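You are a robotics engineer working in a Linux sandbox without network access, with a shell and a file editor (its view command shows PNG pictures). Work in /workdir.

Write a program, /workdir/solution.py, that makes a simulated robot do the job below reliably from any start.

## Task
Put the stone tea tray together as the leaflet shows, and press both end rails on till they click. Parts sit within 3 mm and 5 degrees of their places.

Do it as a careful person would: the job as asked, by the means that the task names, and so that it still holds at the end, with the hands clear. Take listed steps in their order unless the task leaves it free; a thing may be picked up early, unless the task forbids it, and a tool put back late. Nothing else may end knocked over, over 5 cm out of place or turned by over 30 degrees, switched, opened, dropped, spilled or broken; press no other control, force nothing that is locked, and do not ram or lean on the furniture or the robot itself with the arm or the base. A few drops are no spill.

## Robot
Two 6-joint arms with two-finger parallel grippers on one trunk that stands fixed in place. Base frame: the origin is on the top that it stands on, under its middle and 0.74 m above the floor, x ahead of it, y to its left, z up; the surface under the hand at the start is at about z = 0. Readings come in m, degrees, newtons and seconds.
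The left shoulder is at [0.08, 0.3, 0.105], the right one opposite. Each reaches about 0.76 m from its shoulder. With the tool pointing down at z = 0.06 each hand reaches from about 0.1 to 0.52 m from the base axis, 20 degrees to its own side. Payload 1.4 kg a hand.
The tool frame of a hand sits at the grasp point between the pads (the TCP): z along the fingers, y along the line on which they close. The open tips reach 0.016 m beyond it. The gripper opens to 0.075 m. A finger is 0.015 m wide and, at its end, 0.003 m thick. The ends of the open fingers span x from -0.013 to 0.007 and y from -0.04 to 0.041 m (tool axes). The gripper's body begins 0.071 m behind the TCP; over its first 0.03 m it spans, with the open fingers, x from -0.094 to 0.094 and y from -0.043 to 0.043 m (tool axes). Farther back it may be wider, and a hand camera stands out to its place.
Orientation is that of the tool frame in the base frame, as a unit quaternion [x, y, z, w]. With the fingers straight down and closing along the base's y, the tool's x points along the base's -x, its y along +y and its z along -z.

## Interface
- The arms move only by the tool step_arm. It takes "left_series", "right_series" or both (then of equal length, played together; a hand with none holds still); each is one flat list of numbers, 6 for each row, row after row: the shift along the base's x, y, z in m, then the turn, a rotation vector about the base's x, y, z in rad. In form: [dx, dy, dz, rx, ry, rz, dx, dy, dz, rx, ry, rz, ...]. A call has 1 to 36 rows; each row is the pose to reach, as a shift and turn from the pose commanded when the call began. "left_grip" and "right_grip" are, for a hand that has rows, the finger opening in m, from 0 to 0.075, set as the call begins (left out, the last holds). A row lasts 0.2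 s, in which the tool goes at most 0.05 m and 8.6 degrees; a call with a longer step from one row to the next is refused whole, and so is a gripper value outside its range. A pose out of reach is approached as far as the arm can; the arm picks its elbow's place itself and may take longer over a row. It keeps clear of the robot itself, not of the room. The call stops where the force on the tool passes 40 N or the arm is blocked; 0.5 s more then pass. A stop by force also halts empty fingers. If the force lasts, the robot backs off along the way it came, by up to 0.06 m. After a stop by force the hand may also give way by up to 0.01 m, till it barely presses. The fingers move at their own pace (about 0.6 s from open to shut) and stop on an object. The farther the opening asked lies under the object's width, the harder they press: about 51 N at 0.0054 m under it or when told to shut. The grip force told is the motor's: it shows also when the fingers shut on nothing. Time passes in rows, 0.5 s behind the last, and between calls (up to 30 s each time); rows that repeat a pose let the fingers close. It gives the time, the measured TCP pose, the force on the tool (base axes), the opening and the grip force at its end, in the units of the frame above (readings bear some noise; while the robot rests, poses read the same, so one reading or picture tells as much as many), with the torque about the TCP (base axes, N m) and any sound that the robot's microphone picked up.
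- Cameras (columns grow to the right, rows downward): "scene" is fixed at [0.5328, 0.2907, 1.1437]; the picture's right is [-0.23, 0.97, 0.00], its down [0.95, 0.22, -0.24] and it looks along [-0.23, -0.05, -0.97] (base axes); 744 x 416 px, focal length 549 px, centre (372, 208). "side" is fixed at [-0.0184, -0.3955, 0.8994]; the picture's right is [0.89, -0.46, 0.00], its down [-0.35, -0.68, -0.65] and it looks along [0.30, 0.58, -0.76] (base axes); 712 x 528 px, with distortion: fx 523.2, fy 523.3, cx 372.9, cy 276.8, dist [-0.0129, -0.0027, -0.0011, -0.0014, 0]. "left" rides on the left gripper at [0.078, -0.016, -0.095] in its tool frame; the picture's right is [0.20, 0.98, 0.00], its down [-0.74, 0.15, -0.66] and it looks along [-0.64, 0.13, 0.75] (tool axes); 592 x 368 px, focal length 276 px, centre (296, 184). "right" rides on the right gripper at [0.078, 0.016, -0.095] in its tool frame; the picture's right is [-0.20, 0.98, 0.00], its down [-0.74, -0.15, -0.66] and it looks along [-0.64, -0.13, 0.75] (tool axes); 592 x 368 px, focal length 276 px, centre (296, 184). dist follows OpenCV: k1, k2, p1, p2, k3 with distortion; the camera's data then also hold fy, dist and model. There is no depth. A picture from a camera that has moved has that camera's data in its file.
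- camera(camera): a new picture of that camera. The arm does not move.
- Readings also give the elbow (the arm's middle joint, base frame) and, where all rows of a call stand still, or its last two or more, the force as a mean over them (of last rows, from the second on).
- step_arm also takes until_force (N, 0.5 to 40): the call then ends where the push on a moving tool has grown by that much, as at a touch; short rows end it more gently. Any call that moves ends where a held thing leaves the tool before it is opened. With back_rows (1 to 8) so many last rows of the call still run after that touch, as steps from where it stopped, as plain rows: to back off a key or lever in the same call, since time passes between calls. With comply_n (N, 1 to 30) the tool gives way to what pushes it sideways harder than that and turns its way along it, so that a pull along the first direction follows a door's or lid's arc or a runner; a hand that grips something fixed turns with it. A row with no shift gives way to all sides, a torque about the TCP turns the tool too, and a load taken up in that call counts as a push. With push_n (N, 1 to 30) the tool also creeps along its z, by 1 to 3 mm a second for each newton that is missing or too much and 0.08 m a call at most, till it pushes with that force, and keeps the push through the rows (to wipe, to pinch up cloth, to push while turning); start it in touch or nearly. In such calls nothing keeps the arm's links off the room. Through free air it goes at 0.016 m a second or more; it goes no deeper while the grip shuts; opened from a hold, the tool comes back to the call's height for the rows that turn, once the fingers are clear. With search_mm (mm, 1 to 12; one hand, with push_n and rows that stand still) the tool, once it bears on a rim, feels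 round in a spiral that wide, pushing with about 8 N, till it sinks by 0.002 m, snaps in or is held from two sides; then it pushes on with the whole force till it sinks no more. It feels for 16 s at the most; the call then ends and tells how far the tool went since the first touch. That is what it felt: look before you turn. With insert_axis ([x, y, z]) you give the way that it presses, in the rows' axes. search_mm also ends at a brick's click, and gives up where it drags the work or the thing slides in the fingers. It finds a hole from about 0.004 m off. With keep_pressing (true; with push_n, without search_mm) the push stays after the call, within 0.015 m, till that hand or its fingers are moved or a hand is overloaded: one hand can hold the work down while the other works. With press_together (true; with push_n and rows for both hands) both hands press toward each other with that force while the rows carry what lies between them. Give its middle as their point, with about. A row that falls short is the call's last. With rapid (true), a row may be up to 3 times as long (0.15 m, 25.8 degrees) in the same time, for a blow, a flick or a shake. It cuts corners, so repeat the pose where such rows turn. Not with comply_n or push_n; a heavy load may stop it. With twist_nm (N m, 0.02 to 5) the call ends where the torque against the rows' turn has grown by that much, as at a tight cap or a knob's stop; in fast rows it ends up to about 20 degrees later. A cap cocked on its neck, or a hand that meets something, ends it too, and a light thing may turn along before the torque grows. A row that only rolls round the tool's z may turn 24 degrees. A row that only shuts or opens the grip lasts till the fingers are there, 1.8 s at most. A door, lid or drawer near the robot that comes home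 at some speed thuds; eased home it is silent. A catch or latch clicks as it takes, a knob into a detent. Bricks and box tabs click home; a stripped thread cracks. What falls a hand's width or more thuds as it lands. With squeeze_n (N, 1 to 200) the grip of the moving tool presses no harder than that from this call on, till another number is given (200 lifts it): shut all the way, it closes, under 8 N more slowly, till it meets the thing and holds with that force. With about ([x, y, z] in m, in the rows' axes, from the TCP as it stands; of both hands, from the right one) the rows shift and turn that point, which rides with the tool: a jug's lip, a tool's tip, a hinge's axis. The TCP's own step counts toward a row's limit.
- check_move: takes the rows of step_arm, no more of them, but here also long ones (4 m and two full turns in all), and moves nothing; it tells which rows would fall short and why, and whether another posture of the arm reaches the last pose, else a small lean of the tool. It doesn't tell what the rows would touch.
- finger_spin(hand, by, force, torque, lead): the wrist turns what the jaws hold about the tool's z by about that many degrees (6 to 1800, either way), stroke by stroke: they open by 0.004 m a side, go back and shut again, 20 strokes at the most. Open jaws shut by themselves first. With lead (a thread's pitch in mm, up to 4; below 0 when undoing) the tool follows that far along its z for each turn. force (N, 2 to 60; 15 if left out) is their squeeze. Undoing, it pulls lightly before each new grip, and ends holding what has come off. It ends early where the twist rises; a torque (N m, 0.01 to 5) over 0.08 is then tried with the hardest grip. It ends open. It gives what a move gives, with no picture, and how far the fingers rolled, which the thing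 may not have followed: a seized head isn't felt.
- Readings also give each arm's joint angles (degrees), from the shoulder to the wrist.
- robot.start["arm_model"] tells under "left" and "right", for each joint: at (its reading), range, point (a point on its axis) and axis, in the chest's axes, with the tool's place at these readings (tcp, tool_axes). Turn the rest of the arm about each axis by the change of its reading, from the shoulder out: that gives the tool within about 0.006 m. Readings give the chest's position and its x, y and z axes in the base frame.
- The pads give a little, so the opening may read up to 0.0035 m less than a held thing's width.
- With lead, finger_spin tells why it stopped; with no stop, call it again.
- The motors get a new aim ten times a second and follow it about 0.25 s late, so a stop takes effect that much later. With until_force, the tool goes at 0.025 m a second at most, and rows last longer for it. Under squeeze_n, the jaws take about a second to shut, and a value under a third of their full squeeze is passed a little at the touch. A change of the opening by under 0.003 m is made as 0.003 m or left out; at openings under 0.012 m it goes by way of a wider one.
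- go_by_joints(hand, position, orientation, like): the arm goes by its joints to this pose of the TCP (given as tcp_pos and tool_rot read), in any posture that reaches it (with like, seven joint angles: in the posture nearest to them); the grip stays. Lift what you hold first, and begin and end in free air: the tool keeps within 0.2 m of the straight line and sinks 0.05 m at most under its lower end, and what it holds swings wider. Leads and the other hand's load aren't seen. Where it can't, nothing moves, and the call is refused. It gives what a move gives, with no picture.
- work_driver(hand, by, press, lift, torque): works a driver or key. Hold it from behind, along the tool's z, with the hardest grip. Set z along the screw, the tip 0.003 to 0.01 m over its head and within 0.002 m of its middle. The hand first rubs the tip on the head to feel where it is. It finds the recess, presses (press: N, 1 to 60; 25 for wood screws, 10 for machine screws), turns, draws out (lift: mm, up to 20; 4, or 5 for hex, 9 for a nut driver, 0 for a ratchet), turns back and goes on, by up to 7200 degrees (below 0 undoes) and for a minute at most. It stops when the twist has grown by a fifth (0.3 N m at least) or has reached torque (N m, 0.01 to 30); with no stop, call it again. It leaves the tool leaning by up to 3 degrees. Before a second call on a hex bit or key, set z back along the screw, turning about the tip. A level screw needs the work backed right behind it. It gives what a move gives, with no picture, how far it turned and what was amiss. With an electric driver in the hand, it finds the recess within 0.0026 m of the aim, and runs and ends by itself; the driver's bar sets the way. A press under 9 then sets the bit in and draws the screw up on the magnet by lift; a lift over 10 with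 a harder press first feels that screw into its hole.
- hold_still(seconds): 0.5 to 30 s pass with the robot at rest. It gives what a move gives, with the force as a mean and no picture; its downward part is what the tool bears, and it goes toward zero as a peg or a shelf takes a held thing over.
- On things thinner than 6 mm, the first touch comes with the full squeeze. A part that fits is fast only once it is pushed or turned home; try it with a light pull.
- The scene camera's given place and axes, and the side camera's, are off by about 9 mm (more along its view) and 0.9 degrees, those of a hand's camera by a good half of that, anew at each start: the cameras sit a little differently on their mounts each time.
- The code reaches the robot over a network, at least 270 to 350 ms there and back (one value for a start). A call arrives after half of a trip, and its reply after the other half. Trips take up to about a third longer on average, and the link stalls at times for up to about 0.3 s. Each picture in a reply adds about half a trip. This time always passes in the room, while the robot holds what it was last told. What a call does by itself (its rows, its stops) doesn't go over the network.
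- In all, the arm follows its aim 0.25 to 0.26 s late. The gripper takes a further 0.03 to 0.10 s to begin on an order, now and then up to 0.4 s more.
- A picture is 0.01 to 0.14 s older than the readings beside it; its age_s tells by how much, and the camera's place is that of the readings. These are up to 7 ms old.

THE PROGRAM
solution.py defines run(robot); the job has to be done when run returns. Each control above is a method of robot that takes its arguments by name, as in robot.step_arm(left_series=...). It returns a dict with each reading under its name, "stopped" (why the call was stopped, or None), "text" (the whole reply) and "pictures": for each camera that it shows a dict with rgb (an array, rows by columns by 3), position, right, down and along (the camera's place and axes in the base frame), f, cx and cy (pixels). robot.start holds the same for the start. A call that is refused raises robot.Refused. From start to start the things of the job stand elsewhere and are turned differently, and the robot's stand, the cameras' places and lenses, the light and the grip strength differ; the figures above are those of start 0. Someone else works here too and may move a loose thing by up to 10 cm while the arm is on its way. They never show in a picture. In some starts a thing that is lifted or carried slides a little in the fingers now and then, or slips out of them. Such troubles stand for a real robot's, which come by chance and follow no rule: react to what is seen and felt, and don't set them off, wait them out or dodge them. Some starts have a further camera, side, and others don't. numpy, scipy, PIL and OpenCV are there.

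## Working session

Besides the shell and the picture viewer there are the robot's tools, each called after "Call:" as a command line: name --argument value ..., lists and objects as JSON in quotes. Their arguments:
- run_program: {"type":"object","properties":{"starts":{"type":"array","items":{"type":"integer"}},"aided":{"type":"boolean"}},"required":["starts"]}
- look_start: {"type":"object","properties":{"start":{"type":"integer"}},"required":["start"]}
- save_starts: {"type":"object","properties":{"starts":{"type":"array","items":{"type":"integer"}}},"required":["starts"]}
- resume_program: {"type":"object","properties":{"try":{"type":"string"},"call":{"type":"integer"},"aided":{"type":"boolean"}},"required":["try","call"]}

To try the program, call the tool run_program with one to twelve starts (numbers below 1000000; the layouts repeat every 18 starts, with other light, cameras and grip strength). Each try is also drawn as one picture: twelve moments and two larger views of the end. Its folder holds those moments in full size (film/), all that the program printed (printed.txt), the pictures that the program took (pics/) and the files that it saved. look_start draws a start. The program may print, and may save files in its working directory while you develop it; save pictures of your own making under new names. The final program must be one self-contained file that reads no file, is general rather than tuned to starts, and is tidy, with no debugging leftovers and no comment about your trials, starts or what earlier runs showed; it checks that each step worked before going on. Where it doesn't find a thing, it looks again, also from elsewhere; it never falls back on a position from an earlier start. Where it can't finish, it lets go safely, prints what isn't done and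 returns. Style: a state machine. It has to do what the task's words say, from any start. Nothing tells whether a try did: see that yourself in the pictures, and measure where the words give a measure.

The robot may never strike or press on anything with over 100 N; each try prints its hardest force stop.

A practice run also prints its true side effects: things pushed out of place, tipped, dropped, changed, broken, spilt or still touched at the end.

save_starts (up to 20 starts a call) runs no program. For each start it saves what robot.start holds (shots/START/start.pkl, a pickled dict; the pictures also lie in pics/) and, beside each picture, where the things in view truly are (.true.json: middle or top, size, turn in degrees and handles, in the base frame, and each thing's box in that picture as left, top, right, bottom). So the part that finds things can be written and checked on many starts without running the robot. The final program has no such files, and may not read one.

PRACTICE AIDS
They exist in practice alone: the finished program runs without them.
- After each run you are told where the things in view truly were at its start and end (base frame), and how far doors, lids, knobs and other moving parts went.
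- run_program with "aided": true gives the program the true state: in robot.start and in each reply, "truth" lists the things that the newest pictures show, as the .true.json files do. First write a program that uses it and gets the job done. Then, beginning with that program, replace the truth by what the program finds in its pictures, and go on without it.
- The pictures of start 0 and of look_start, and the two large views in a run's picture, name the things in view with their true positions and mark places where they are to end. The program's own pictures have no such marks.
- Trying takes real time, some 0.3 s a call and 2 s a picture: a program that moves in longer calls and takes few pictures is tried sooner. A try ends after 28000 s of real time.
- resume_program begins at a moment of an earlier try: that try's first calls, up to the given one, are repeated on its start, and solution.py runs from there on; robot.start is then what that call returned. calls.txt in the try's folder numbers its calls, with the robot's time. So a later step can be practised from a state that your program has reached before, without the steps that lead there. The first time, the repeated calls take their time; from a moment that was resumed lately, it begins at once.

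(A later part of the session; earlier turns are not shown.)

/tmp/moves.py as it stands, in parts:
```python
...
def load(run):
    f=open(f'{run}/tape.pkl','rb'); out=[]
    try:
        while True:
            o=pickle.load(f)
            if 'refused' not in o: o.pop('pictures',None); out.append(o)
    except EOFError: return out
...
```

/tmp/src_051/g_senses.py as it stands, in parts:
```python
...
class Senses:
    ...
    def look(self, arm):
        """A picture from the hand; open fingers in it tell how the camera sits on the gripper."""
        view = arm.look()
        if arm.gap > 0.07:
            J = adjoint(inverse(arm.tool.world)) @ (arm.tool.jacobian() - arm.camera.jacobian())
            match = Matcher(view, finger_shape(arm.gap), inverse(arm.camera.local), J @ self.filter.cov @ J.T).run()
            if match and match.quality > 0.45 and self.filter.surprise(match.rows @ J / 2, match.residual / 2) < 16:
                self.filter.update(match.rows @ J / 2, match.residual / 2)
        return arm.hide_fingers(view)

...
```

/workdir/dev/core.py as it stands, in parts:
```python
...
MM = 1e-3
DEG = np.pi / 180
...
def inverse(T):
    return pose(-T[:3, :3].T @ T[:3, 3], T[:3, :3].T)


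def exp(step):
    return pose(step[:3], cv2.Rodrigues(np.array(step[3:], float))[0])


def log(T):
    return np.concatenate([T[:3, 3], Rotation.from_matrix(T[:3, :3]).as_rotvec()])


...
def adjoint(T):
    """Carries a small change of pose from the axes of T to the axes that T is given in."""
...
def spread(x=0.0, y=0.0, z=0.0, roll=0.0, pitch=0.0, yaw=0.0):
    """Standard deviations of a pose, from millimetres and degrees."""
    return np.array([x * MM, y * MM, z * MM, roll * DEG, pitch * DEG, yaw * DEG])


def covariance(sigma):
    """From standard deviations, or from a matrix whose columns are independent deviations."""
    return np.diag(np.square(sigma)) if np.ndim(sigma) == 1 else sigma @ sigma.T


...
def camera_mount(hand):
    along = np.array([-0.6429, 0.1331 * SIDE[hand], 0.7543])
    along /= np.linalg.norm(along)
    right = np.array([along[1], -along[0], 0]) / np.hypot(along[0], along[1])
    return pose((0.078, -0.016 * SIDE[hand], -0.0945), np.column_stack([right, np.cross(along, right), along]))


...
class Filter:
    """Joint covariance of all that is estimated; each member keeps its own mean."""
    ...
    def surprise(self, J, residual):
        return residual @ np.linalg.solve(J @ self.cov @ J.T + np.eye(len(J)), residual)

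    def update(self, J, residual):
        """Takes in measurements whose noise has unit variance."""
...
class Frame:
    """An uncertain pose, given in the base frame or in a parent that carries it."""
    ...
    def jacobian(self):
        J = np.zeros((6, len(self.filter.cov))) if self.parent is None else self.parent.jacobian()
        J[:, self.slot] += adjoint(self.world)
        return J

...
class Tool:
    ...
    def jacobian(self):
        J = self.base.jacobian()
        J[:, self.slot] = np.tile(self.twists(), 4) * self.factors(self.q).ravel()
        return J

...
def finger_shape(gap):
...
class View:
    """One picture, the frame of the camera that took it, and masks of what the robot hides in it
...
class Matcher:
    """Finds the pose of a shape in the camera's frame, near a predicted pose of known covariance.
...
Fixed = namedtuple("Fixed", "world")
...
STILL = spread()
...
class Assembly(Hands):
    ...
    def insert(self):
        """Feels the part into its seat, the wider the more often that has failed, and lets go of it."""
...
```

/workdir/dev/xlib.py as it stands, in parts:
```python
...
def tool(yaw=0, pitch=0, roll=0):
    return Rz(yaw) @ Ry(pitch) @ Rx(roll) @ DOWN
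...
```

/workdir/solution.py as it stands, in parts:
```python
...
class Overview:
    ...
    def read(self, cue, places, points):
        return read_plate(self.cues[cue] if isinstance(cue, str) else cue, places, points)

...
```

```bash
cd /workdir; sed -n 340,670p src/h_job.py; grep -n "MARGIN" src/*.py; grep -n "^PAN\b\|^PAN =" -A6 src/b_shapes.py; cat runs/052_start258/pics/012_right.json
```

```text
        raise Setback(f"no {kind.name} is found where one was seen")

    def take_up(self):
        """Goes on with a stray part, which may have fallen right into its seat."""
        end = 180 * (self.seat[:3, 0] @ self.part.world[:3, 0] < 0)
        self.set_plan(Plan(0, self.fitter, None, None, self.seat @ turn("z", end)), False)
        return self.inspect if self.kind.upright is None and self.near_seat(4 * MM, 4 * MM) else self.plan_move

    # ---- getting hold of a part

    def plan_move(self):
        """Chooses the arm and the grasp, and a spot on the way if the part has to change hands."""
        kind, fitter, planner, source = self.kind, self.fitter, self.planner(), self.part.world
        pull = self.plan_pull()
        if pull and pull.cost < np.inf:
            self.plan = pull
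            return self.draw_tray
        if kind.upright is not None:
            return self.plan_righting
        offers = {arm: planner.picks(arm, kind, source) for arm in self.arms}
        plans = [planner.transfer(arm, kind, offers[arm], self.seat, self.headroom, 1) for arm in self.arms]
        plans = [plan._replace(cost=plan.cost + 8 * (plan.arm is not fitter)) for plan in plans]
        plan, relayed = min(plans, key=lambda plan: plan.cost), False
        if plan.cost > (1e3 if kind is RAIL or self.over_tray(source) else 6):
            if not any(offers.values()) and kind.grip.spare:
                offers = {arm: planner.picks(arm, kind, source, kind.grip.spare) for arm in self.arms}
            relay = planner.relay(offers, kind, fitter, self.seat, self.headroom)
            if relay.cost + 5 < plan.cost:
                plan, relayed = relay, True
        if plan.cost == np.inf:
            return self.put_off
        self.set_plan(plan, relayed)
        return self.approach

    def plan_righting(self):
        """Chooses a grasp on a fallen part from which the other hand can take it over."""
        planner, best = self.planner(), Plan(np.inf, None, None, None, None)
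        for arm in self.arms:
            for cost, hold, pick in planner.picks(arm, self.kind, self.part.world)[:8]:
                if cost < best.cost:
                    cost += planner.meeting(arm, self.other(arm), self.kind, hold, self.todo[0].kind, self.seat).cost
                    best = Plan(cost, arm, hold, pick, None) if cost < best.cost else best
        if best.cost == np.inf:
            return self.nudge
        self.set_plan(best, True)
        return self.approach

    def put_off(self):
        """Turns to another part and another seat of the same step, which may make room for these."""
        self.awkward.append(self.part.world)
        self.todo.insert(self.missing(self.todo[0].kind), self.todo.pop(0))
        if self.over_tray(self.part.world) or all(self.is_awkward(thing) for thing in self.candidates()):
            return self.plan_move if len(self.awkward) < 2 else self.nudge
        self.loose.append(Sighting(self.kind, self.part.world))
        self.kind = None
        return self.choose

    def nudge(self):
        """Pushes the part along by one end, to where a hand has room to take it."""
        if lean_needed(self.fitter, self.tray.world, self.todo[:1]) == OUT_OF_REACH:
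            raise Setback(f"the seat of the {self.kind.name} is out of reach")
        kind, plan = self.kind, self.planner().slide(self.arms, self.kind, self.part.world)
        if plan is None:
            raise Setback(f"neither hand has room to take the {kind.name}")
        arm = plan.arm
        self.make_way_for(arm)
        self.go(arm, arm.tool.readings_for(shift(z=0.03) @ self.part.world @ plan.pick), 0)
        self.see_close(self.look(arm))
        start, move = self.part.world @ plan.pick, plan.target[:3, 3]
        self.glide(arm, start)
        self.lost, self.kind = pose(move) @ self.part.world, None
        arm.trace(np.array([self.joints_for(arm, pose(share * move) @ start) for share in np.linspace(0, 1, 25)]))
        self.rise(arm, 0.04)
        return self.retry(self.take_stock, f"the {kind.name} had to be moved to make room for the fingers")

    def plan_pull(self):
        """The plan to shift the tray, if seats are awkward to reach and there is room for it by now."""
        arm, tray = self.fitter, self.tray.world
        if self.pulls >= self.MOST_PULLS or self.over_tray(self.part.world):
            return None
        if lean_needed(arm, tray, self.todo) <= (HARD_LEAN if self.pulls else EASY_LEAN):
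            return None
        move = Planner(self.loose_things() + self.part_things()).tray_shift(arm, tray, self.todo, self.pulled)
        return None if move is None else self.planner(with_part=True).tray_handle(arm, tray, move)

    def draw_tray(self):
        """Shifts the tray a little by one of its walls, so that all its seats come within reach."""
        arm, plan, self.pulls = self.plan.arm, self.plan, self.pulls + 1
        self.make_way_for(arm)
        self.straddle(arm, WALL, lambda: self.tray.world @ plan.hold, plan.pick, self.see_tray)
        arm.grip(0)
        self.check_grip(arm, WALL)
        self.tray.attach(arm.tool)
        start = self.tray.world
        try:
            arm.insist(self.joints_for(arm, plan.target @ arm.tool.world))
            arm.relax()
        finally:
            self.pulled = self.pulled + (self.tray.world - start)[:3, 3]
            self.tray.attach(None)
            self.tray.reset(level(self.tray.world), spread(6, 6, 3, 0.3, 0.3, 4))
            arm.grip(WALL.grip.width + 8 * MM)
        self.rise(arm, 0.03)
        self.kind = None
        return self.take_stock

    def approach(self):
        """Sets the open fingers round the part."""
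        arm, pick = self.plan.arm, self.plan.pick
        near_end = apply(inverse(pick), ends_of(self.kind.shape))[:, 0].max()
        self.make_way_for(arm)
        self.straddle(arm, self.kind, lambda: self.part.world, pick, self.see_close, 0.016 * (near_end > 0.065))
        return self.grasp

    def grasp(self):
        """Shuts the fingers, which centre the part between them, and lifts it."""
        arm, rolled = self.plan.arm, not np.allclose(self.plan.pick, self.plan.hold)
        in_place, source = self.kind is PAN and self.near_seat(8 * MM, 3 * MM), self.part.world
        self.part.attach(arm.tool)
        arm.grip(0)
        self.check_grip(arm, self.kind)
        self.clamp(self.plan.hold, 2 if rolled else 0.5)
        self.tries, self.lost, self.bumps, self.eyes = 0, None, [], []
        if in_place:
            return self.centre
        self.rise(arm, 0.025 + self.over_tray(source) * max(0, TRAY.shape.high[2] - source[2, 3]))
        self.check_grip(arm, self.kind)
        if self.kind.upright is not None:
            return self.hand_over
        return self.set_aside if self.relayed else self.align

    def hand_over(self):
        """Rights a part that had fallen over: the other hand takes it by what should be its top."""
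        giver, taker, lying, kind = self.holder, self.other(self.holder), self.kind, self.todo[0].kind
        plan = self.planner().meeting(giver, taker, lying, inverse(self.part.local), kind, self.seat)
        if plan.cost == np.inf:
            return self.retry(self.put_down, f"the {kind.name} can't be handed over with this grasp")
        self.go(giver, giver.tool.readings_for(plan.target @ inverse(self.part.local @ lying.upright)))
        self.check_grip(giver, lying)
        self.see_held(self.look(giver), True)
        upright = Frame(self.filter, lying.upright, spread(1.5, 1.5, 1.5, 1.5, 1, 1), self.part)

        def see(view):
            doubts = (STILL, spread(6, 4, 4, 2, 2, 2))
            return self.measure(view, upright, kind.shape, doubts, self.hand_things(), False, 0.38, 0.8)

        self.go(taker, taker.tool.readings_for(upright.world @ shift(z=0.06) @ plan.hold), kind.grip.width + MARGIN)
        try:
            self.straddle(taker, kind, lambda: upright.world, plan.hold, see)
            taker.grip(0)
            self.check_grip(taker, kind)
            self.kind, self.relayed = kind, False
            self.part.reset(inverse(taker.tool.world) @ upright.world, spread(1.5, pitch=1), taker.tool)
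            self.clamp(plan.hold, 1.5)
        finally:
            free = self.other(self.holder)
            free.grip(0.05)
            self.glide(free, free.tool.world @ RETREAT)
        self.check_grip(taker, kind)
        self.make_way_for(taker)
        return self.carry

    def carry(self):
        """Chooses how to go on with the part in the hand, as it is held now."""
        if self.kind.upright is not None:
            return self.hand_over
        hold = inverse(self.part.local)
        plan = self.planner().transfer(self.holder, self.kind, [(0, hold, hold)], self.seat, self.headroom)
        if self.relayed or plan.cost == np.inf:
            return self.put_down
        self.set_plan(plan, False)
        return self.align

    def put_down(self):
        """Finds a free spot for the held part, so that it can be taken anew."""
        arm, hold, planner = self.holder, inverse(self.part.local), self.planner()
        for seat in (self.seat, None)[self.kind.upright is not None:]:
            taker = arm if seat is None else self.fitter
            plan = planner.relay({arm: [(0, hold, hold)]}, self.kind, taker, seat, self.headroom)
            if plan.cost < np.inf:
                self.set_plan(plan, True)
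                return self.set_aside
        raise Setback(f"there is no free spot for the {self.kind.name}")

    def set_aside(self):
        """Lays the part on the free spot from which it is taken again."""
        arm = self.plan.arm
        self.go(arm, arm.tool.readings_for(self.holding(0.03)))
        self.check_grip(arm, self.kind)
        self.see_held(self.look(arm), True)
        self.glide(arm, self.holding(-3 * MM))
        if self.height_left() > 7 * MM:
            raise Setback(f"the {self.kind.name} stays {self.height_left() / MM:.0f} mm above the table")
        self.let_go(arm, None)
        kind = self.todo[0].kind
        return self.turn_to(Sighting(kind, level(self.part.world, kind.rest)))

    # ---- putting it in

    def align(self):
        """Brings the part over its seat."""
        arm, entry = self.plan.arm, self.kind.fit.entry
        room = min(joint_room(arm.tool.readings_for(self.holding(height))) for height in (0, entry + 7 * MM))
        self.tries += 1
        if room < 0.5 or self.tries > 3:
            return self.retry(self.put_down, f"the {self.kind.name} doesn't go in with this grasp")
        self.go(arm, raised(arm, self.holding(entry), self.holding(entry + 0.02)[2, 3]))
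        if not self.hover(entry + 7 * MM, 2.5 * MM):
            return self.retry(self.take_stock, "the tray is not where it was seen")
        return self.insert

    def insert(self):
        """Feels the part into its seat, the wider the more often that has failed, and lets go of it."""
        arm, fit = self.plan.arm, self.kind.fit
        scale = (0.75 + 0.25 * self.tries) * (-1) ** (self.tries - 1)
        if all(self.feel_in(*pair, scale) for pair in zip(fit.strokes, fit.strokes[1:])):
            self.glide(arm, self.holding(-4 * MM), step=4 * MM)
        self.tray.loosen(spread(0.3, 0.3, yaw=0.07))
        self.check_grip(arm, self.kind)
        height = self.height_left()
        if height > fit.rest + 2.8 * MM:
            arm.relax()
            self.rise(arm, fit.entry + 0.02 - min(height, fit.entry))
            return self.retry(self.align, f"the {self.kind.name} stays {height / MM:.0f} mm above its seat")
        if self.kind is PAN:
            return self.centre
        self.let_go(arm, self.tray)
        return self.inspect

    def centre(self):
        """Sets the pan down anew till it lies in the middle of its play, and lets go of it."""
        arm = self.plan.arm
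        aim = middle = PAN_BIAS * arm.tool.world[:2, 0]
        for attempt in range(5):
            view = self.look(arm)
            self.see_held(view, True)
            self.see_tray(view)
            miss = self.off_target(0).mean(0)[:2] - middle
            if np.linalg.norm(miss) < 1 * MM:
                break
            aim = aim - 0.6 * miss * (attempt > 0)
            for height in (9 * MM, -2 * MM):
                self.glide(arm, shift(*aim) @ self.holding(height), step=4 * MM)
            self.check_grip(arm, self.kind)
        self.let_go(arm, self.tray)
        return self.inspect

    def inspect(self):
        """Looks whether the part sits in its place."""
        fit, views = self.kind.fit, self.close_views(self.plan.arm)
        play = 0.4 + fit.play / MM / 2
        self.part.reset(shift(z=fit.rest) @ self.plan.target, spread(play, play, 0.4, 0.5, 0.15, play / 3), self.tray)
        doubts = (STILL, spread(3, 2, 6, 1.5, 3, 1), spread(6, 8, 10, 3, 5, 4))
        view = next((view for view in views if self.see_part(view, doubts, enough=0.5, good=0.72)), None)
        miss = self.off_target(fit.rest)
        seen = view and miss[:, 2].min() > -4 * MM
        if not seen or fit is SLAT_FIT and self.falls_short(itertools.chain([view], views)):
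            self.part.attach(None)
            self.lost = self.seat
            raise Setback(f"the {self.kind.name} is not seen in its seat")
        if np.linalg.norm(miss.mean(0)[:2]) > 2.1 * MM or miss[:, 2].max() > 3 * MM:
            distance = np.linalg.norm(miss, axis=1).max()
            return self.retry(self.plan_move, f"the {self.kind.name} lies {distance / MM:.0f} mm off its seat")
        return self.press if self.kind is RAIL else self.tick_off

    def press(self):
        """Presses the middle of a rail down with shut fingers till it clicks."""
        arm, top = self.plan.arm, self.kind.shape.high[2]
        _, tool = self.planner().fingertips_on(arm, self.over_target(top))
        self.go(arm, arm.tool.readings_for(self.over_target(top + 0.02) @ tool), 0)
        if not self.see_tray(self.look(arm)):
            raise Setback("the tray is not under the hand")
        self.glide(arm, self.over_target(top - 2 * MM) @ tool)
        arm.press((22, 30, 38))
        arm.relax()
        self.rise(arm, 0.03)
        return self.tick_off if arm.clicked else self.retry(self.inspect, "the rail did not click")

    def tick_off(self):
        """Notes the step as done; after trouble, other things may lie elsewhere."""
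        state = self.take_stock if self.setbacks and len(self.todo) > 1 else self.choose
        self.seated.append(self.todo.pop(0))
        self.kind, self.lost, self.setbacks, self.steps = None, None, 0, 0
        self.refuted, self.awkward, self.bumps, self.eyes = [], [], [], []
        for arm in self.arms:
            arm.clicked = False
        return state

    # ---- trouble, and the end

    def recover(self):
        """Takes the hands out of the work, and notes where a part has left them."""
        arm = self.holder
        if arm and not self.gripping(arm, self.kind):
            self.lost = self.part.world
            self.part.attach(self.tray if self.near_seat(6 * MM, self.kind.fit.entry + 0.01) else None)
            arm.grip(self.kind.grip.width + 8 * MM)
        if self.part.parent is None:
            self.kind = None
        for arm in self.arms:
            if arm.tool.world[2, 3] < CRUISE - 0.02:
                arm.relax()
                self.rise(arm, 0.03)
        return self.take_stock

    def finish(self):
        for arm in self.arms:
            self.park(arm)
        print("The tea tray is put together.")

    def lay_down(self):
        """Lowers a held part till it touches something, and lets go of it."""
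        arm = self.holder
        floor = arm.tool.readings_for(shift(z=-self.part.world[2, 3]) @ arm.tool.world)
        if floor is not None:
            arm.play([*steps(arm.base, arm.aim, floor, 5 * MM)], until_force=12)
            self.let_go(arm, None)

    def give_up(self):
        """Lays down what is held, takes the hands away and tells what is left to do."""
        for step in (lambda: self.holder and self.put_down()(), lambda: self.holder and self.lay_down(),
                     *(lambda arm=arm: self.park(arm) for arm in self.arms)):
            try:
                step()
            except self.troubles as trouble:
                print(f"Setback: {trouble}.")
        print("Not done:", ", ".join(kind.name for kind, _ in self.todo) or "parking the arms")


def run(robot):
    Assembly(robot).run()
src/f_plan.py:28:MARGIN = 11 * MM
src/f_plan.py:163:                total = cost + extra + self.strain(arm, source @ roll @ hold, kind.grip.width + MARGIN, 0.025)
src/f_plan.py:218:                    total = first + cost + beside.strain(taker, T @ take, kind.grip.width + MARGIN, 0)
src/h_job.py:123:        above, gap = shift(z=kind.shape.high[2] - kind.grip.depth + 0.012), kind.grip.width + MARGIN
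src/h_job.py:486:        self.go(taker, taker.tool.readings_for(upright.world @ shift(z=0.06) @ plan.hold), kind.grip.width + MARGIN)
205:PAN = Kind("drip pan", pan_shape(), None, 0, Grip((0,), 6 * MM, 8 * MM), PAN_FIT, [shift(z=8.3 * MM)])
206-BEARER = Kind("bearer", bearer_shape(), "pale", 0, BEARER_GRIP, BEARER_FIT, crosswise(70, 30))
207-PALE_SLAT = Kind("pale slat", bar_shape(240, 13, 13, 0, YELLOW, 1), "pale", 0, SLAT_GRIP, SLAT_FIT,
208-                 notches(1, 3, 4, 5, 7))
209-DARK_SLAT = Kind("dark slat", bar_shape(240, 13, 13, 0.15, RED, -1), "dark", 0, SLAT_GRIP, SLAT_FIT, notches(2, 6))
210-RAIL = Kind("end rail", bar_shape(204, 30, 12, 0.35, RED, -1), "dark", 13 * MM, RAIL_GRIP, RAIL_FIT, crosswise(120, 54))
211-LEAFLET_STEPS = (PAN, BEARER, PALE_SLAT, DARK_SLAT, RAIL)
{"position": [0.1912, -0.2427, 0.2604], "right": [-0.0998, 0.995, 0.0062], "down": [0.7486, 0.071, 0.6593], "along": [0.6555, 0.0704, -0.7519], "f": 276.0, "cx": 296.0, "cy": 184.0, "age_s": 0.045}
```

```bash
cd /workdir; cat dev/replay.py; cat dev/dbg.py; cat dev/t14.py | head -40; sed -n 173,323p src/a_geom.py; sed -n 95,121p src/b_shapes.py
```

```text
"""replay.py RUN [first last]: replays a tape through the present code; draws the matches of calls first..last"""
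import sys,os; sys.path.insert(0,'/workdir/dev')
src=open(f'/workdir/runs/{sys.argv[1]}/solution.py').read()
if os.environ.get('NEW'): src=open('/workdir/dev/core.py').read()+src[src.index('# ======== development'):]
exec(compile(src,'core','exec'))
from mont import mont
def tape(run):
    f=open(f'/workdir/runs/{run}/tape.pkl','rb')
    while True:
        try: o=pickle.load(f)
        except EOFError: return
        for p in o.get('pictures',{}).values(): p['rgb']=cv2.imdecode(p['rgb'],1)
        yield o
class End(Exception): pass
class Player:
    class Refused(Exception): pass
    def __init__(s,run,last): s.g=tape(run); s.start=next(s.g); s.n=0; s.last=last
    def __getattr__(s,name):
        def call(**k):
            o=next(s.g,None); s.n+=1
            if o is None or s.n>s.last: raise End()
            if o['call'][0]!=name or o['call'][1].get('camera')!=k.get('camera'): print('DIVERGED',s.n,name,o['call'][0]); raise End()
            if 'refused' in o: raise s.Refused(o['refused'])
            return o
        return call
def draw(view,ms,scale=1,gamma=.65):
    im=(255*(view.image[...,::-1].clip(0,255)/255.)**gamma).astype('u1'); im[view.hidden>0,0]=110
    im=cv2.resize(im,None,fx=scale,fy=scale,interpolation=cv2.INTER_CUBIC)
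    for m in ms:
        if not hasattr(m,'detail'): continue
        ch,px,n,found,miss,ag,J=m.detail
        for p,a in zip(px+n*(found-miss)[:,None],ag): cv2.circle(im,tuple(((p+.5)*scale-.5).round().astype(int).tolist()),1,(0,255,0) if a>.3 else (0,0,255),-1)
    return im
BLIND=NUMB=True
def replay(run,first=0,last=10**6,quiet=False,want=None):
    shots={}
    class Shown(globals().get('Dropping',globals().get('Nud',Logged))):
        def shown(s,view,ms):
            if s.robot.n>=first and (want is None or s.robot.n in want): shots.setdefault(s.robot.n,[view,[]])[1].append(max(ms,key=lambda e:merit(e[1]))[0])
    t=Tape(Player(run,last),False); say=t.say; t.say=lambda *a: (t.n>=first and not quiet) and say(*a); A=Shown(t)
    try: A.run()
    except End: pass
    return A,shots
if __name__=='__main__':
    want=[int(x) for x in sys.argv[2].split(',')] if ',' in sys.argv[2] else None
    a,b=(min(want),max(want)) if want else map(int,sys.argv[2:4])
    A,shots=replay(sys.argv[1],a,b,bool(want),want); ims=[]
    for n,(v,ms) in list(shots.items())[:9]:
        im=draw(v,ms,1 if len(shots)>2 else 1.5); cv2.putText(im,str(n),(3,14),0,.5,(0,255,255),1); ims.append(im)
    if ims: mont(ims,'/workdir/viz/a.png',3 if len(ims)>4 else 2)


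# ======== development logging
import pickle, time, os, traceback
np.set_printoptions(precision=2, suppress=True, linewidth=220)
class Tape:
    def __init__(s, robot, save=True):
        s.r, s.start, s.Refused, s.n, s.t, s.truth = robot, robot.start, robot.Refused, 0, 0, None
        s.f = open('tape.pkl', 'wb') if save else None; s.put(robot.start); s.out = open('log.txt', 'w') if save else sys.stdout
    def put(s, o):
        if s.f:
            o = dict(o)
            if 'pictures' in o: o['pictures'] = {c: dict(p, rgb=cv2.imencode('.png', p['rgb'])[1]) for c, p in o['pictures'].items()}
            pickle.dump(o, s.f); s.f.flush()
    def say(s, *a): s.out.write('%d %.0f ' % (s.n, s.t) + ' '.join(str(x) for x in a) + '\n'); s.out.flush()
    def __getattr__(s, name):
        def call(**k):
            try: o = getattr(s.r, name)(**k)
            except s.Refused as e:
                s.put({'refused': str(e), 'call': (name, k)}); s.say('REFUSED', name, str(e)[:300]); raise
            s.n += 1; s.t = o.get('time', s.t); s.put(dict(o, call=(name, k))); s.truth = o.get('truth') or s.truth
            odd = [l for l in o['text'].split('\n') if l and not any(l.startswith(p) for p in ('time', 'left_', 'right_', 'chest', 'left joints', 'right joints', 'truth'))]
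            if name not in ("camera", "check_move") and (odd or o['stopped']): s.say('   !', name, o['stopped'], ' | '.join(odd)[:400])
            return o
        return call
import sys
U6 = np.array([1e3] * 3 + [1 / DEG] * 3)
def true_pose(t):
    return shift(t['centre'][0], t['centre'][1], t['foot_top_z'][1]) @ turn('z', t['yaw'] + (90 if t['name'] in ('notched bearer', 'end rail') else 0))
class Logged(Assembly):
    STOP = None
    def vs_truth(s, frame, kind):
        ts = [t for t in s.robot.truth or [] if t['name'].split()[-1] == kind.name.split()[-1] and 'leaf' not in t['name'] and kind.name[:4] in t['name']]
        c = [true_pose(t) @ shift(z=-kind.shape.high[2]) for t in ts]
        if not c: return ''
        T = min(c, key=lambda T: np.linalg.norm(T[:3, 3] - frame.world[:3, 3])); e = log(inverse(frame.world) @ T @ (turn('z', 180) if T[:3, 0] @ frame.world[:3, 0] < 0 else np.eye(4)))
        t = min(ts, key=lambda t: np.linalg.norm(t['centre'] - frame.world[:3, 3]))
        return 'true-est %s' % (e * U6)[[0, 1, 2, 5]].round(1) + (' TILT %d' % t['tilt'] if t['tilt'] else '')
    def measure(s, view, frame, shape, doubts, *a, **k):
        before = inverse(view.camera.world) @ frame.world; global LAST; LAST = []
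        m = super().measure(view, frame, shape, doubts, *a, **k); kind = TRAY if frame is s.tray else s.kind
        d = log(inverse(before) @ inverse(view.camera.world) @ frame.world) * U6
        s.robot.say('   ', kind.name, 'OK' if m else 'FAIL', ' '.join('q%.2f/%s/%d' % (r.quality, '-' if r.ends is None else '%.1f' % r.ends, r.count) if r else 'none' for _, r in LAST), d.round(1), s.vs_truth(frame, kind))
        s.shown(view, LAST); return m
    def shown(s, view, ms): pass
    def survey(s):
        try: super().survey()
        finally: s.robot.say('   survey', 'leaflet' if s.leaflet else 'NO LEAFLET', *['%s(%d,%d,%d|%d)' % (t.kind.name[:4], *(t.pose[:2, 3] * 1e3), heading(t.pose), t.score * 100) for t in s.loose])
    def say_plan(s):
        p = s.plan
        s.robot.say('   plan', s.kind.name, p.arm.hand, 'cost %.1f' % p.cost, 'relay' * s.relayed, 'lean %.0f' % (np.arccos(min(1, -p.hold[2, 2])) / DEG), 'off %.0f' % abs(p.hold[0, 3] * 1e3), 'roll %.0f' % (np.linalg.norm(log(inverse(p.hold) @ p.pick)[3:]) / DEG), 'at', (s.part.world[:3, 3] * 1e3).round())
    def study(s, *a, **k):
        Study.owner = s; return super().study(*a, **k)
    def off_target(s, h):
        m = super().off_target(h)
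        if sys._getframe(1).f_code.co_name in ('centre', 'inspect'): s.robot.say('   off', (m.mean(0) * 1e3).round(1), 'ends z', (m[:, 2] * 1e3).round(1))
        return m
    def retry(s, state, reason):
        s.robot.say('SETBACK', reason); return super().retry(state, reason)
    def feel_in(s, a, b, c):
        r = super().feel_in(a, b, c); s.robot.say('      stroke', b.goal, 'h %.1f' % (Assembly.height_left(s) * 1e3), '' if r else 'STUCK'); return r
    def height_left(s):
        h = super().height_left(); a = s.plan.arm; s.robot.say('   height %.1f' % (h * 1e3), 'force', a.reply[a.hand + '_force']); return h
def _state(name):
    def f(s):
        s.robot.say(name.upper())
        if name == 'approach': s.say_plan()
        if s.STOP and s.STOP(s, name): return None
        return getattr(Assembly, name)(s)
    f.__name__ = name; return f
for _n in 'take_stock calibrate choose search trace_lost examine plan_move put_off plan_righting carry draw_tray nudge approach grasp hand_over put_down set_aside align insert centre press inspect recover finish give_up'.split():
    if hasattr(Assembly, _n): setattr(Logged, _n, _state(_n))
_rec = Study.recognise
def _recognise(S, T, radius):
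    s, kind = Study.owner, S.kind; t0 = time.process_time(); r = _rec(S, T, radius)
    s.robot.say('   recognise', *(('none', 0) if r[1] is None else ([k for k, _ in POSTURES[kind]].index(r[1]), '%.2f' % r[0], (log(r[2]) * U6).round(), '%.0fs' % (time.process_time() - t0), s.vs_truth(Fixed(r[2]), r[1]))))
    if s.robot.f:
        ts = [t for t in s.robot.truth or [] if t['name'].split()[-1] == kind.name.split()[-1] and kind.name[:4] in t['name']]
        vs = [dict(img=v.rgb, hidden=np.packbits(v.hidden), explained=np.packbits(v.explained), f=v.focal, c=v.centre, cam=v.camera.world, grey=v.grey) for v in S.views]
        pickle.dump(dict(views=vs, kind=kind.name, T=T, width=radius, truth=ts, tray=s.tray.world, true_tray=[t for t in s.robot.truth or [] if t['name'] == 'stone tea tray'], seated=[(p.kind.name, p.seat) for p in s.seated], loose=[(t.kind.name, t.pose) for t in s.loose if t.camera is None], leaflet=s.leaflet and s.leaflet.pose), open('study_%d.pkl' % s.robot.n, 'wb'))
    return r
Study.recognise = _recognise
_vi = View.__init__
def _view(v, p, c): _vi(v, p, c); v.rgb = cv2.imencode('.png', p['rgb'])[1]
View.__init__ = _view
LAST = []
_run = Matcher.run
def _logged_run(m): r = _run(m); LAST.append((m, r)); del LAST[:-20]; return r
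Matcher.run = _logged_run
_glide = Arm.glide
def _logged_glide(a, goal, *x, **k):
    q0, T = a.tool.q, a.tool.at(goal); T0 = a.tool.world
    try: _glide(a, goal, *x, **k)
    finally: a.robot.say('      glide', ((T[:3, 3] - T0[:3, 3]) * 1e3).round(1), 'miss', ((a.tool.world[:3, 3] - T[:3, 3]) * 1e3).round(1), 'dq', (goal - q0).round(1), 'err', a.tool.q - goal)
Arm.glide = _logged_glide
_insist = Arm.insist
def _logged_insist(a, goal):
    follow = a.follow
    def f(path, **k):
        follow(path, **k); a.robot.say('      insist left', ((a.tool.at(goal) - a.tool.world)[:3, 3] * 1e3).round(1), 'lead', (a.aim - a.tool.q).round(1), 'q', a.tool.q.round(), a.reply[a.hand + '_force'], a.gap)
    a.follow = f
    try: _insist(a, goal)
    finally: del a.follow
Arm.insist = _logged_insist
_press = Arm.press
def _logged_press(a, forces):
    play, T = a.play, a.tool.world
    def f(path, **k):
        r = play(path, **k); a.robot.say('      press moved', ((a.tool.world - T)[:3, 3] * 1e3).round(1), 'lead', (a.aim - a.tool.q).round(1), 'q', a.tool.q.round(), a.reply[a.hand + '_force'], 'lean %.0f' % (np.arccos(min(1, -T[2, 2])) / DEG)); return r
    a.play = f
    try: _press(a, forces)
    finally: del a.play
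Arm.press = _logged_press
def run(robot):
    tape = Tape(robot)
    try: Logged(tape).run()
    except Exception: tape.say(traceback.format_exc()); raise
def _falls_short(s, views):
    def counted():
        for v in views: s.robot.say('   end view'); yield v
    r = Assembly.falls_short(s, counted()); s.robot.say('   falls_short', r); return r
Logged.falls_short = _falls_short
import sys,pickle; sys.path.insert(0,'/workdir/dev')
from core import *
from tp import tape
class R: pass
for run in sys.argv[1:]:
    r=R(); S=None; n=-1
    for o in tape(run):
        n+=1
        if S is None: r.start=o; S=Senses(r); continue
        if 'left_joint angles' in o: last=o
        if o.get('call',('',))[0]=='camera' and 'scene' in o['pictures']:
            if n>130: break
            r.camera=lambda camera:o
            for a in S.arms: a.reply=last; a.tool.moved_to(a.joints(),None)
            S.survey()
            print(run,n,S.tray_known,(S.tray.world[:2,3]*1e3).round(),len(S.loose),*['%s(%d,%d,%d|%d)' % (t.kind.name[:4], *(t.pose[:2, 3] * 1e3), heading(t.pose), t.score * 100) for t in S.loose if t.kind in (RAIL,BLOCK)])
# ---------------------------------------------------------------- the filter

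class Filter:
    """Joint covariance of all that is estimated; each member keeps its own mean."""

    def __init__(self):
        self.cov = np.zeros((0, 0))
        self.members = []

    def enrol(self, member, sigma):
        size = len(self.cov)
        self.cov = np.pad(self.cov, (0, len(sigma)))
        self.members.append(member)
        member.slot = slice(size, size + len(sigma))
        self.blur(member.slot, sigma)

    def blur(self, slot, sigma):
        self.cov[slot, slot] += covariance(sigma)

    def fade(self, slot, keep):
        self.cov[slot] *= np.reshape(keep, (-1, 1))
        self.cov[:, slot] *= keep

    def select(self, slot):
        return np.eye(len(self.cov))[slot]

    def replace(self, slot, J):
        """Makes a member a linear function of all that was estimated so far."""
        change = np.eye(len(self.cov))
        change[slot] = J
        self.cov = change @ self.cov @ change.T

    def surprise(self, J, residual):
        return residual @ np.linalg.solve(J @ self.cov @ J.T + np.eye(len(J)), residual)

    def update(self, J, residual):
        """Takes in measurements whose noise has unit variance."""
        cross = self.cov @ J.T
        gain = np.linalg.solve(J @ cross + np.eye(len(J)), cross.T).T
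        self.cov -= gain @ cross.T
        self.cov = (self.cov + self.cov.T) / 2
        step = gain @ residual
        for member in self.members:
            member.correct(step[member.slot])


class Frame:
    """An uncertain pose, given in the base frame or in a parent that carries it."""

    def __init__(self, estimate, local, sigma, parent=None):
        self.filter, self.local, self.parent = estimate, local, parent
        estimate.enrol(self, sigma)

    @property
    def world(self):
        return self.local if self.parent is None else self.parent.world @ self.local

    def jacobian(self):
        J = np.zeros((6, len(self.filter.cov))) if self.parent is None else self.parent.jacobian()
        J[:, self.slot] += adjoint(self.world)
        return J

    def against(self, other):
        """Jacobian of this pose as seen from another frame, in its own axes."""
        return adjoint(inverse(self.world)) @ (self.jacobian() - (0 if other is None else other.jacobian()))

    def correct(self, step):
        self.local = self.local @ exp(step)

    def loosen(self, sigma):
        self.filter.blur(self.slot, sigma)

    def reset(self, local, sigma, parent=None):
        self.local, self.parent = local, parent
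        self.filter.fade(self.slot, 0.0)
        self.loosen(sigma)

    def move(self, offset):
        """Takes another frame on the same body for this one."""
        self.filter.replace(self.slot, adjoint(inverse(offset)) @ self.filter.select(self.slot))
        self.local = self.local @ offset

    def pin(self, local, sigma):
        """Takes in the knowledge that the pose is this one, as far as the deviations are finite."""
        self.filter.update(self.filter.select(self.slot) / sigma[:, None], log(inverse(self.local) @ local) / sigma)

    def attach(self, parent):
        """Hands the frame over to another parent without moving it."""
        self.filter.replace(self.slot, self.against(parent))
        self.local = self.world if parent is None else inverse(parent.world) @ self.world
        self.parent = parent


class Tool:
    """Where the tool truly is for given joint readings.

    Each joint has a fixed offset, a sag under gravity, a backlash, and a rest that changes
    whenever it moves.
    """
    REST = np.array([0.07, 0.04, 0.04, 0.06, 0.06, 0.06])
    DRIFT = np.array([0.01, 0.015, 0.015, 0.025, 0.025, 0.025])

    def __init__(self, estimate, hand, q):
        self.filter, self.q, self.slack = estimate, q, np.zeros(6)
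        lean = exp([0, 0, 0, 0.25 * DEG * SIDE[hand], -0.75 * DEG, 0])
        self.base = Frame(estimate, arm_base(hand) @ lean, spread(6, 5, 3, 0.3, 0.3, 0))
        self.errors = np.array([np.zeros(6), [0, 0.035, 0.02, 0.3, 0.5, 0],
                                [-0.14, -0.04, -0.02, -0.02, -0.02, -0.02], np.zeros(6)])
        estimate.enrol(self, np.concatenate([[1, 0.7, 1.2, 3, 3, 3], [0, 0.03, 0.06, 0.3, 0.4, 0.1],
                                             [0.04, 0.02, 0.02, 0.02, 0.02, 0.02], self.REST]))
        self.correct(np.zeros(24))

    def correct(self, step):
        self.errors = self.errors + step.reshape(4, 6)
        self.frames = links(self.base.local, self.q + self.deviation(self.q))
        self.world = self.frames[6]

    def factors(self, q):
        return np.array([np.ones(6), gravity_torques(links(self.base.local, q)), self.slack, np.ones(6)])

    def deviation(self, q):
        return (self.errors * self.factors(q)).sum(0)

    def twists(self):
        """Motion of the tool for one degree of each joint."""
        axes = self.frames[range(6), :3, JOINT_AXES]
        return np.hstack([np.cross(self.frames[:6, :3, 3], axes), axes]).T * DEG

    def jacobian(self):
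        J = self.base.jacobian()
        J[:, self.slot] = np.tile(self.twists(), 4) * self.factors(self.q).ravel()
        return J

    def moved_to(self, q, slack=None):
        """Takes new joint readings; `slack` tells on which side the backlash now lies."""
        travel = q - self.q
        keep = np.exp(-np.abs(travel) / 0.6)
        rest = slice(self.slot.stop - 6, self.slot.stop)
        self.filter.fade(rest, keep)
        self.filter.blur(rest, self.REST * np.sqrt(1 - keep ** 2))
        self.filter.blur(slice(self.slot.start, self.slot.start + 6), self.DRIFT * np.sqrt(np.abs(travel).max() / 30))
        self.errors[3] *= keep
        self.q, self.slack = q, np.clip(self.slack + travel / 0.14, -1, 1) if slack is None else slack
        self.correct(np.zeros(24))

    def at(self, q):
        return links(self.base.local, q + self.deviation(q))[6]

    def readings_for(self, T):
        q = solve_joints(self.base.local, T)
        return None if q is None else q - self.deviation(q - self.errors[0])
            edges.append(Edge((135 * t, 102 * s, 2), (135 * t, 102 * s, 54), (-t, -s, 0), False, 0))
            edges.append(Edge((63.5 * t, 96 * s, 54), (76.5 * t, 96 * s, 54), (0, s, 0), True, 1))
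            edges += [Edge((x * t, 88 * s, 54), (x * t, 96 * s, 54), (side * t, 0, 0), True, 1)
                      for x, side in ((63.5, -1), (76.5, 1))]
            for out in (turn("z", angle)[:3, 0] for angle in range(0, 360, 60)):
                rim = np.array([120 * t, 95 * s, 54]) + 3.4 * out
                edges.append(Edge(rim - np.cross(UP, out), rim + np.cross(UP, out), out, True, 1))
    return Shape(boxes, edges, RED)


FINGER_OUTER = np.array([(6.0, 3.1, 13.0), (6.2, 7.5, -12.0), (6.2, 23.0, -49.1), (3.0, 26.4, -56.6)])
FINGER_INNER = np.array([(-7.3, 0, 11.8), (-17.6, 0.05, 0.7), (-35.3, 1.3, -19.2)])
FINGER_SOLIDS = (np.vstack([FINGER_OUTER[:2], FINGER_INNER[:2], (6, 0, 16), (6, 3, 16), (-7, 0, 16), (6, 0, -12)]),
                 np.vstack([FINGER_OUTER[1:], FINGER_INNER[1:], (6, 0, -12), (7, 0, -62), (7, 26, -62),
                            (-70, 1.5, -60)]))
PALM = np.array(list(itertools.product((-60, 7.5), (-66, 66), (-60, -85))))


def finger_shape(gap):
    edges = []
    for s in SIGNS:
        outer, inner = ((line + (0, gap / 2 / MM, 0)) * (1, s, 1) for line in (FINGER_OUTER, FINGER_INNER))
        edges += [Edge(a, b, (0, -s, 0), False, -1) for a, b in zip(outer, outer[1:])]
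        if gap > 0.05:
            edges += [Edge(a, b, (0, s, 0), False, -1) for a, b in zip(inner, inner[1:])]
    return Shape([[(0, 0, 0), (0, 0, 0)]], edges, RED, 0)
```

```bash
cd /workdir; cat > /tmp/fm.py <<'EOF'
import sys, json, glob, re
sys.path.insert(0,'/workdir/dev')
from core import *
from PIL import Image
def run(folder, hand, n=9):
    out=[]
    for f in sorted(glob.glob(f'{folder}/pics/*_{hand}.png'))[:n]:
        pic=json.load(open(f[:-4]+'.json')); pic['rgb']=np.array(Image.open(f).convert('RGB'))
        view=View(pic, Fixed(np.eye(4)))
        mount=camera_mount(hand)
        A=adjoint(mount)
        cov=A@covariance(spread(3,3,6,.35,.35,.35))@A.T
        m=Matcher(view, finger_shape(0.0749), inverse(mount), cov).run()
        if m is None: print(f,'none'); continue
        d=log(inverse(mount)@inverse(m.pose))
        print(f[-14:], 'q %.2f'%m.quality, m.count, (d[:3]/MM).round(1), (d[3:]/DEG).round(2), 'f',pic['f'])
for h in ('right','left'): run(sys.argv[1],h)
EOF
python3 /tmp/fm.py runs/052_start258; python3 /tmp/fm.py runs/052_start310
```

```text
/000_right.png q 0.95 56 [ 7.6 -6.1 -6.5] [ 0.32  0.13 -0.17] f 276.0
/012_right.png q 0.46 56 [ 1.9 -3.1  2.3] [-0.16  0.15  0.13] f 276.0
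/015_right.png q 0.81 56 [ 7.7 -6.  -6.7] [ 0.24  0.1  -0.18] f 276.0
/019_right.png q 0.86 56 [ 7.5 -6.  -6.6] [ 0.29  0.17 -0.23] f 276.0
/023_right.png q 0.80 56 [ 7.4 -6.1 -6.8] [ 0.3   0.21 -0.19] f 276.0
/026_right.png q 0.38 55 [-3.6  0.5 10.7] [-0.1  -0.18 -0.09] f 276.0
/029_right.png q 0.79 56 [ 7.2 -5.6 -6.9] [ 0.37  0.32 -0.1 ] f 276.0
/032_right.png q 0.85 56 [ 7.3 -6.3 -6.4] [ 0.26  0.26 -0.08] f 276.0
/034_right.png q 0.84 56 [ 7.3 -6.  -6.4] [ 0.4   0.26 -0.21] f 276.0
s/000_left.png q 0.63 56 [ -4.   -2.  -10.6] [ 0.04 -0.13 -0.21] f 276.0
s/045_left.png q 0.92 56 [ -3.4  -1.8 -10.6] [ 0.38 -0.31 -0.22] f 276.0
s/048_left.png q 0.79 56 [ -3.7  -1.9 -10.6] [ 0.34 -0.24 -0.33] f 276.0
s/050_left.png q 0.74 56 [ -3.6  -2.3 -11.1] [ 0.06 -0.27 -0.35] f 276.0
s/053_left.png q 0.75 56 [ -3.5  -1.8 -10.7] [ 0.32 -0.28 -0.2 ] f 276.0
s/055_left.png q 0.78 56 [ -3.8  -1.8 -10.6] [ 0.3  -0.17 -0.22] f 276.0
s/058_left.png q 0.79 56 [ -3.6  -1.7 -10.5] [ 0.46 -0.23 -0.17] f 276.0
s/060_left.png q 0.76 56 [ -3.8  -2.1 -10.8] [ 0.21 -0.2  -0.34] f 276.0
/000_right.png q 0.94 56 [-8.9 -1.1 -7.2] [-0.17 -0.23  0.22] f 276.0
/038_right.png q 0.93 56 [-9.  -0.8 -7.1] [ 0.06 -0.19  0.22] f 276.0
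/041_right.png q 0.84 56 [-9.2 -0.9 -7.3] [-0.2  -0.08  0.27] f 276.0
/044_right.png q 0.77 56 [-9.2 -1.2 -6.9] [-0.07 -0.15  0.15] f 276.0
/046_right.png q 0.79 56 [-8.9 -1.1 -7.3] [-0.14 -0.22  0.24] f 276.0
/049_right.png q 0.85 56 [-8.9 -1.3 -7.3] [-0.21 -0.25  0.29] f 276.0
/051_right.png q 0.80 56 [-8.9 -1.3 -7.2] [-0.16 -0.25  0.23] f 276.0
/054_right.png q 0.72 56 [-9.1 -0.9 -7.3] [-0.08 -0.2   0.21] f 276.0
/235_right.png q 0.89 56 [-8.8 -1.1 -7.2] [-0.15 -0.27  0.2 ] f 276.0
s/000_left.png q 0.90 56 [ 1.2  5.8 -2.7] [-0.17  0.11  0.12] f 276.0
s/013_left.png q 0.86 56 [ 1.2  5.6 -2.9] [-0.29  0.1   0.15] f 276.0
s/016_left.png q 0.79 56 [ 1.2  5.7 -2.9] [-0.37  0.05  0.06] f 276.0
s/020_left.png q 0.86 56 [ 1.2  5.7 -3. ] [-0.26  0.07  0.12] f 276.0
s/023_left.png q 0.81 56 [ 1.2  5.7 -2.8] [-0.19  0.1   0.18] f 276.0
s/026_left.png q 0.79 56 [ 1.2  5.5 -2.9] [-0.3   0.1   0.17] f 276.0
s/028_left.png q 0.82 56 [ 1.3  5.7 -3. ] [-0.15  0.04  0.15] f 276.0
s/031_left.png q 0.81 56 [ 1.3  5.5 -3.1] [-0.36  0.04  0.05] f 276.0
s/060_left.png q 0.91 56 [ 1.   5.8 -2.5] [-0.12  0.19  0.21] f 276.0
```

```bash
cd /workdir; nproc; ls runs | wc -l; cat > /tmp/fs.py <<'EOF'
import os
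os.environ['OMP_NUM_THREADS']='1'; os.environ['OPENBLAS_NUM_THREADS']='1'
import sys, json, glob, re, pickle
sys.path.insert(0,'/workdir/dev')
from core import *
from PIL import Image
from multiprocessing import Pool
cv2.setNumThreads(1)
def one(a):
    folder,hand=a
    out=[]
    for f in sorted(glob.glob(f'{folder}/pics/*_{hand}.png'), key=lambda f:int(os.path.basename(f).split('_')[0]))[:8]:
        pic=json.load(open(f[:-4]+'.json')); pic['rgb']=np.array(Image.open(f).convert('RGB'))
        view=View(pic, Fixed(np.eye(4)))
        mount=camera_mount(hand); A=adjoint(mount)
        cov=A@covariance(spread(3,3,6,.35,.35,.35))@A.T
        m=Matcher(view, finger_shape(0.0749), inverse(mount), cov).run()
        if m is None: continue
        d=log(inverse(mount)@inverse(m.pose))
        out.append((os.path.basename(f), m.quality, *(d[:3]/MM), *(d[3:]/DEG)))
    return folder,hand,out
if __name__=='__main__':
    seen={}
    for f in sorted(glob.glob('/workdir/runs/*_start*')):
        s=int(f.split('start')[-1])
        if len(glob.glob(f+'/pics/*.png'))>40: seen[s]=f
    jobs=[(f,h) for f in seen.values() for h in ('left','right')]
    print(len(jobs))
    with Pool(os.cpu_count()) as p: res=p.map(one,jobs)
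    pickle.dump(res,open('/tmp/fs.pkl','wb'))
EOF
time timeout 400 python3 /tmp/fs.py
```

```text
2
198
232
real	0m34.627s
user	1m0.130s
sys	0m1.917s
```

```bash
cd /workdir; cat > /tmp/fa.py <<'EOF'
import pickle, numpy as np
np.set_printoptions(precision=2,suppress=True,linewidth=200)
res=pickle.load(open('/tmp/fs.pkl','rb'))
T,F,firsts,starts,mounts=[],[],[],[],[]
for folder,hand,out in res:
    if len(out)<5: continue
    a=np.array([o[1:] for o in out])
    # consensus: most supported by quality
    sup=[(a[:,0]*(np.linalg.norm(a[:,1:4]-r[1:4],axis=1)<2)).sum() for r in a]
    c=a[np.argmax(sup)]
    near=np.linalg.norm(a[:,1:4]-c[1:4],axis=1)<2
    c=np.median(a[near],axis=0); mounts.append(c[1:])
    e=np.linalg.norm(a[:,1:4]-c[1:4],axis=1)
    for o,ee in zip(out,e): (T if ee<2.5 else F).append((o[1],ee,folder[-14:],o[0]))
    starts.append((a[0,0],e[0],folder[-14:],hand)); firsts.append((a[1,0],e[1],folder[-14:],hand,a[1:,0].max()))
print(len(T),len(F))
print('true q pct',np.percentile([t[0] for t in T],[0,1,5,10,25,50,90]))
print('false',*[ '%.2f %.1f %s %s'%f for f in sorted(F,reverse=True)[:25]],sep='\n')
print('start q pct',np.percentile([t[0] for t in starts],[0,1,5,10,25,50,90]), 'bad starts',[s for s in starts if s[1]>2.5])
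print('first bad',[s for s in firsts if s[1]>2.5])
print('min of max q',sorted(f[4] for f in firsts)[:8])
print('mount std',np.std(mounts,axis=0),'mean',np.mean(mounts,axis=0),'max',np.abs(mounts).max(0))
EOF
python3 /tmp/fa.py
```

```text
1851 4
true q pct [0.6  0.66 0.71 0.73 0.77 0.82 0.91]
false
0.70 3.9 s/036_start114 012_right.png
0.46 11.0 s/052_start258 012_right.png
0.39 15.4 s/038_start134 048_right.png
0.38 21.6 s/052_start258 026_right.png
start q pct [0.61 0.63 0.73 0.77 0.8  0.86 0.93] bad starts []
first bad [(np.float64(0.6980883479118347), np.float64(3.881378380689801), 's/036_start114', 'right', np.float64(0.900457501411438)), (np.float64(0.4586606025695801), np.float64(10.993633115173607), 's/052_start258', 'right', np.float64(0.8551438450813293))]
min of max q [np.float64(0.7613347768783569), np.float64(0.7849859595298767), np.float64(0.7916308641433716), np.float64(0.7968578934669495), np.float64(0.8056461215019226), np.float64(0.806294322013855), np.float64(0.8130055069923401), np.float64(0.8135486245155334)]
mount std [3.   3.03 5.89 0.2  0.15 0.25] mean [-0.01 -0.33  0.56  0.04  0.01  0.02] max [ 8.97  9.48 17.07  0.65  0.44  0.9 ]
```

```bash
cd /workdir; cat > /tmp/fq.py <<'EOF'
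import os
os.environ['OMP_NUM_THREADS']='1'; os.environ['OPENBLAS_NUM_THREADS']='1'
import sys, json, glob, re, pickle
sys.path.insert(0,'/workdir/dev')
from core import *
from PIL import Image
from multiprocessing import Pool
cv2.setNumThreads(1)
def one(a):
    folder,hand,out=a
    if len(out)<5: return None
    t=np.array([o[1:] for o in out])
    sup=[(t[:,0]*(np.linalg.norm(t[:,1:4]-r[1:4],axis=1)<2)).sum() for r in t]
    c=t[np.argmax(sup)]; c=np.median(t[np.linalg.norm(t[:,1:4]-c[1:4],axis=1)<2],axis=0)
    true=camera_mount(hand)@exp(np.r_[c[1:4]*MM,c[4:]*DEG])
    views=[]
    for o in out:
        f=f'{folder}/pics/{o[0]}'
        pic=json.load(open(f[:-4]+'.json')); pic['rgb']=np.array(Image.open(f).convert('RGB'))
        views.append(View(pic, Fixed(np.eye(4))))
    r=[]
    for gate,first in ((0.45,1),(0.58,1),(0.58,0)):
        F=Filter(); tool=Frame(F,np.eye(4),STILL); cam=Frame(F,camera_mount(hand),spread(3,3,6,.35,.35,.35),tool); n=0
        for view in views[first:]:
            J=adjoint(inverse(tool.world))@(tool.jacobian()-cam.jacobian())
            m=Matcher(view,finger_shape(0.0749),inverse(cam.local),J@F.cov@J.T).run()
            if m and m.quality>gate and F.surprise(m.rows@J/2,m.residual/2)<16: F.update(m.rows@J/2,m.residual/2); n+=1
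        r+= [np.linalg.norm((cam.local@inverse(true))[:3,3])/MM, n]
    return folder[-14:],hand,r
if __name__=='__main__':
    with Pool(2) as p: res=[r for r in p.map(one,pickle.load(open('/tmp/fs.pkl','rb'))) if r]
    a=np.array([r[2] for r in res]); np.set_printoptions(precision=2,suppress=True,linewidth=200)
    print(np.percentile(a,[0,50,90,99,100],axis=0))
    for r in res:
        if max(r[2][::2])>0.8 or min(r[2][1::2])<4: print(r[0],r[1],np.round(r[2],2))
EOF
time timeout 500 python3 /tmp/fq.py
```

```text
[[ 0.01  1.    0.01  5.    0.01  7.  ]
 [ 0.08  7.    0.08  7.    0.08  8.  ]
 [ 0.18  7.    0.18  7.    0.16  8.  ]
 [ 0.4   7.    0.37  7.    0.29  8.  ]
 [11.19  7.    0.53  7.    0.3   8.  ]]
s/052_start258 right [11.19  1.    0.1   6.    0.1   8.  ]
real	0m22.107s
user	0m42.958s
sys	0m0.459s
```

```bash
cd /workdir; sed -i 's/if match and match.quality > 0.45 and self.filter.surprise/if match and match.quality > 0.58 and self.filter.surprise/' src/g_senses.py; dev/build.sh final; diff solution.py /tmp/final_051.py; python3 /tmp/lint.py; python3 -c "import ast;ast.parse(open('solution.py').read())"; cp solution.py /tmp/final_053.py; md5sum solution.py
```

```text
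1683c1683
<             if match and match.quality > 0.58 and self.filter.surprise(match.rows @ J / 2, match.residual / 2) < 16:
---
>             if match and match.quality > 0.45 and self.filter.surprise(match.rows @ J / 2, match.residual / 2) < 16:
unused attr detail 747
747 171 self.detail = (chosen, pixels, normals, found, miss, agrees,
1603537a232e357c2bf03b486f2e8104  solution.py
```

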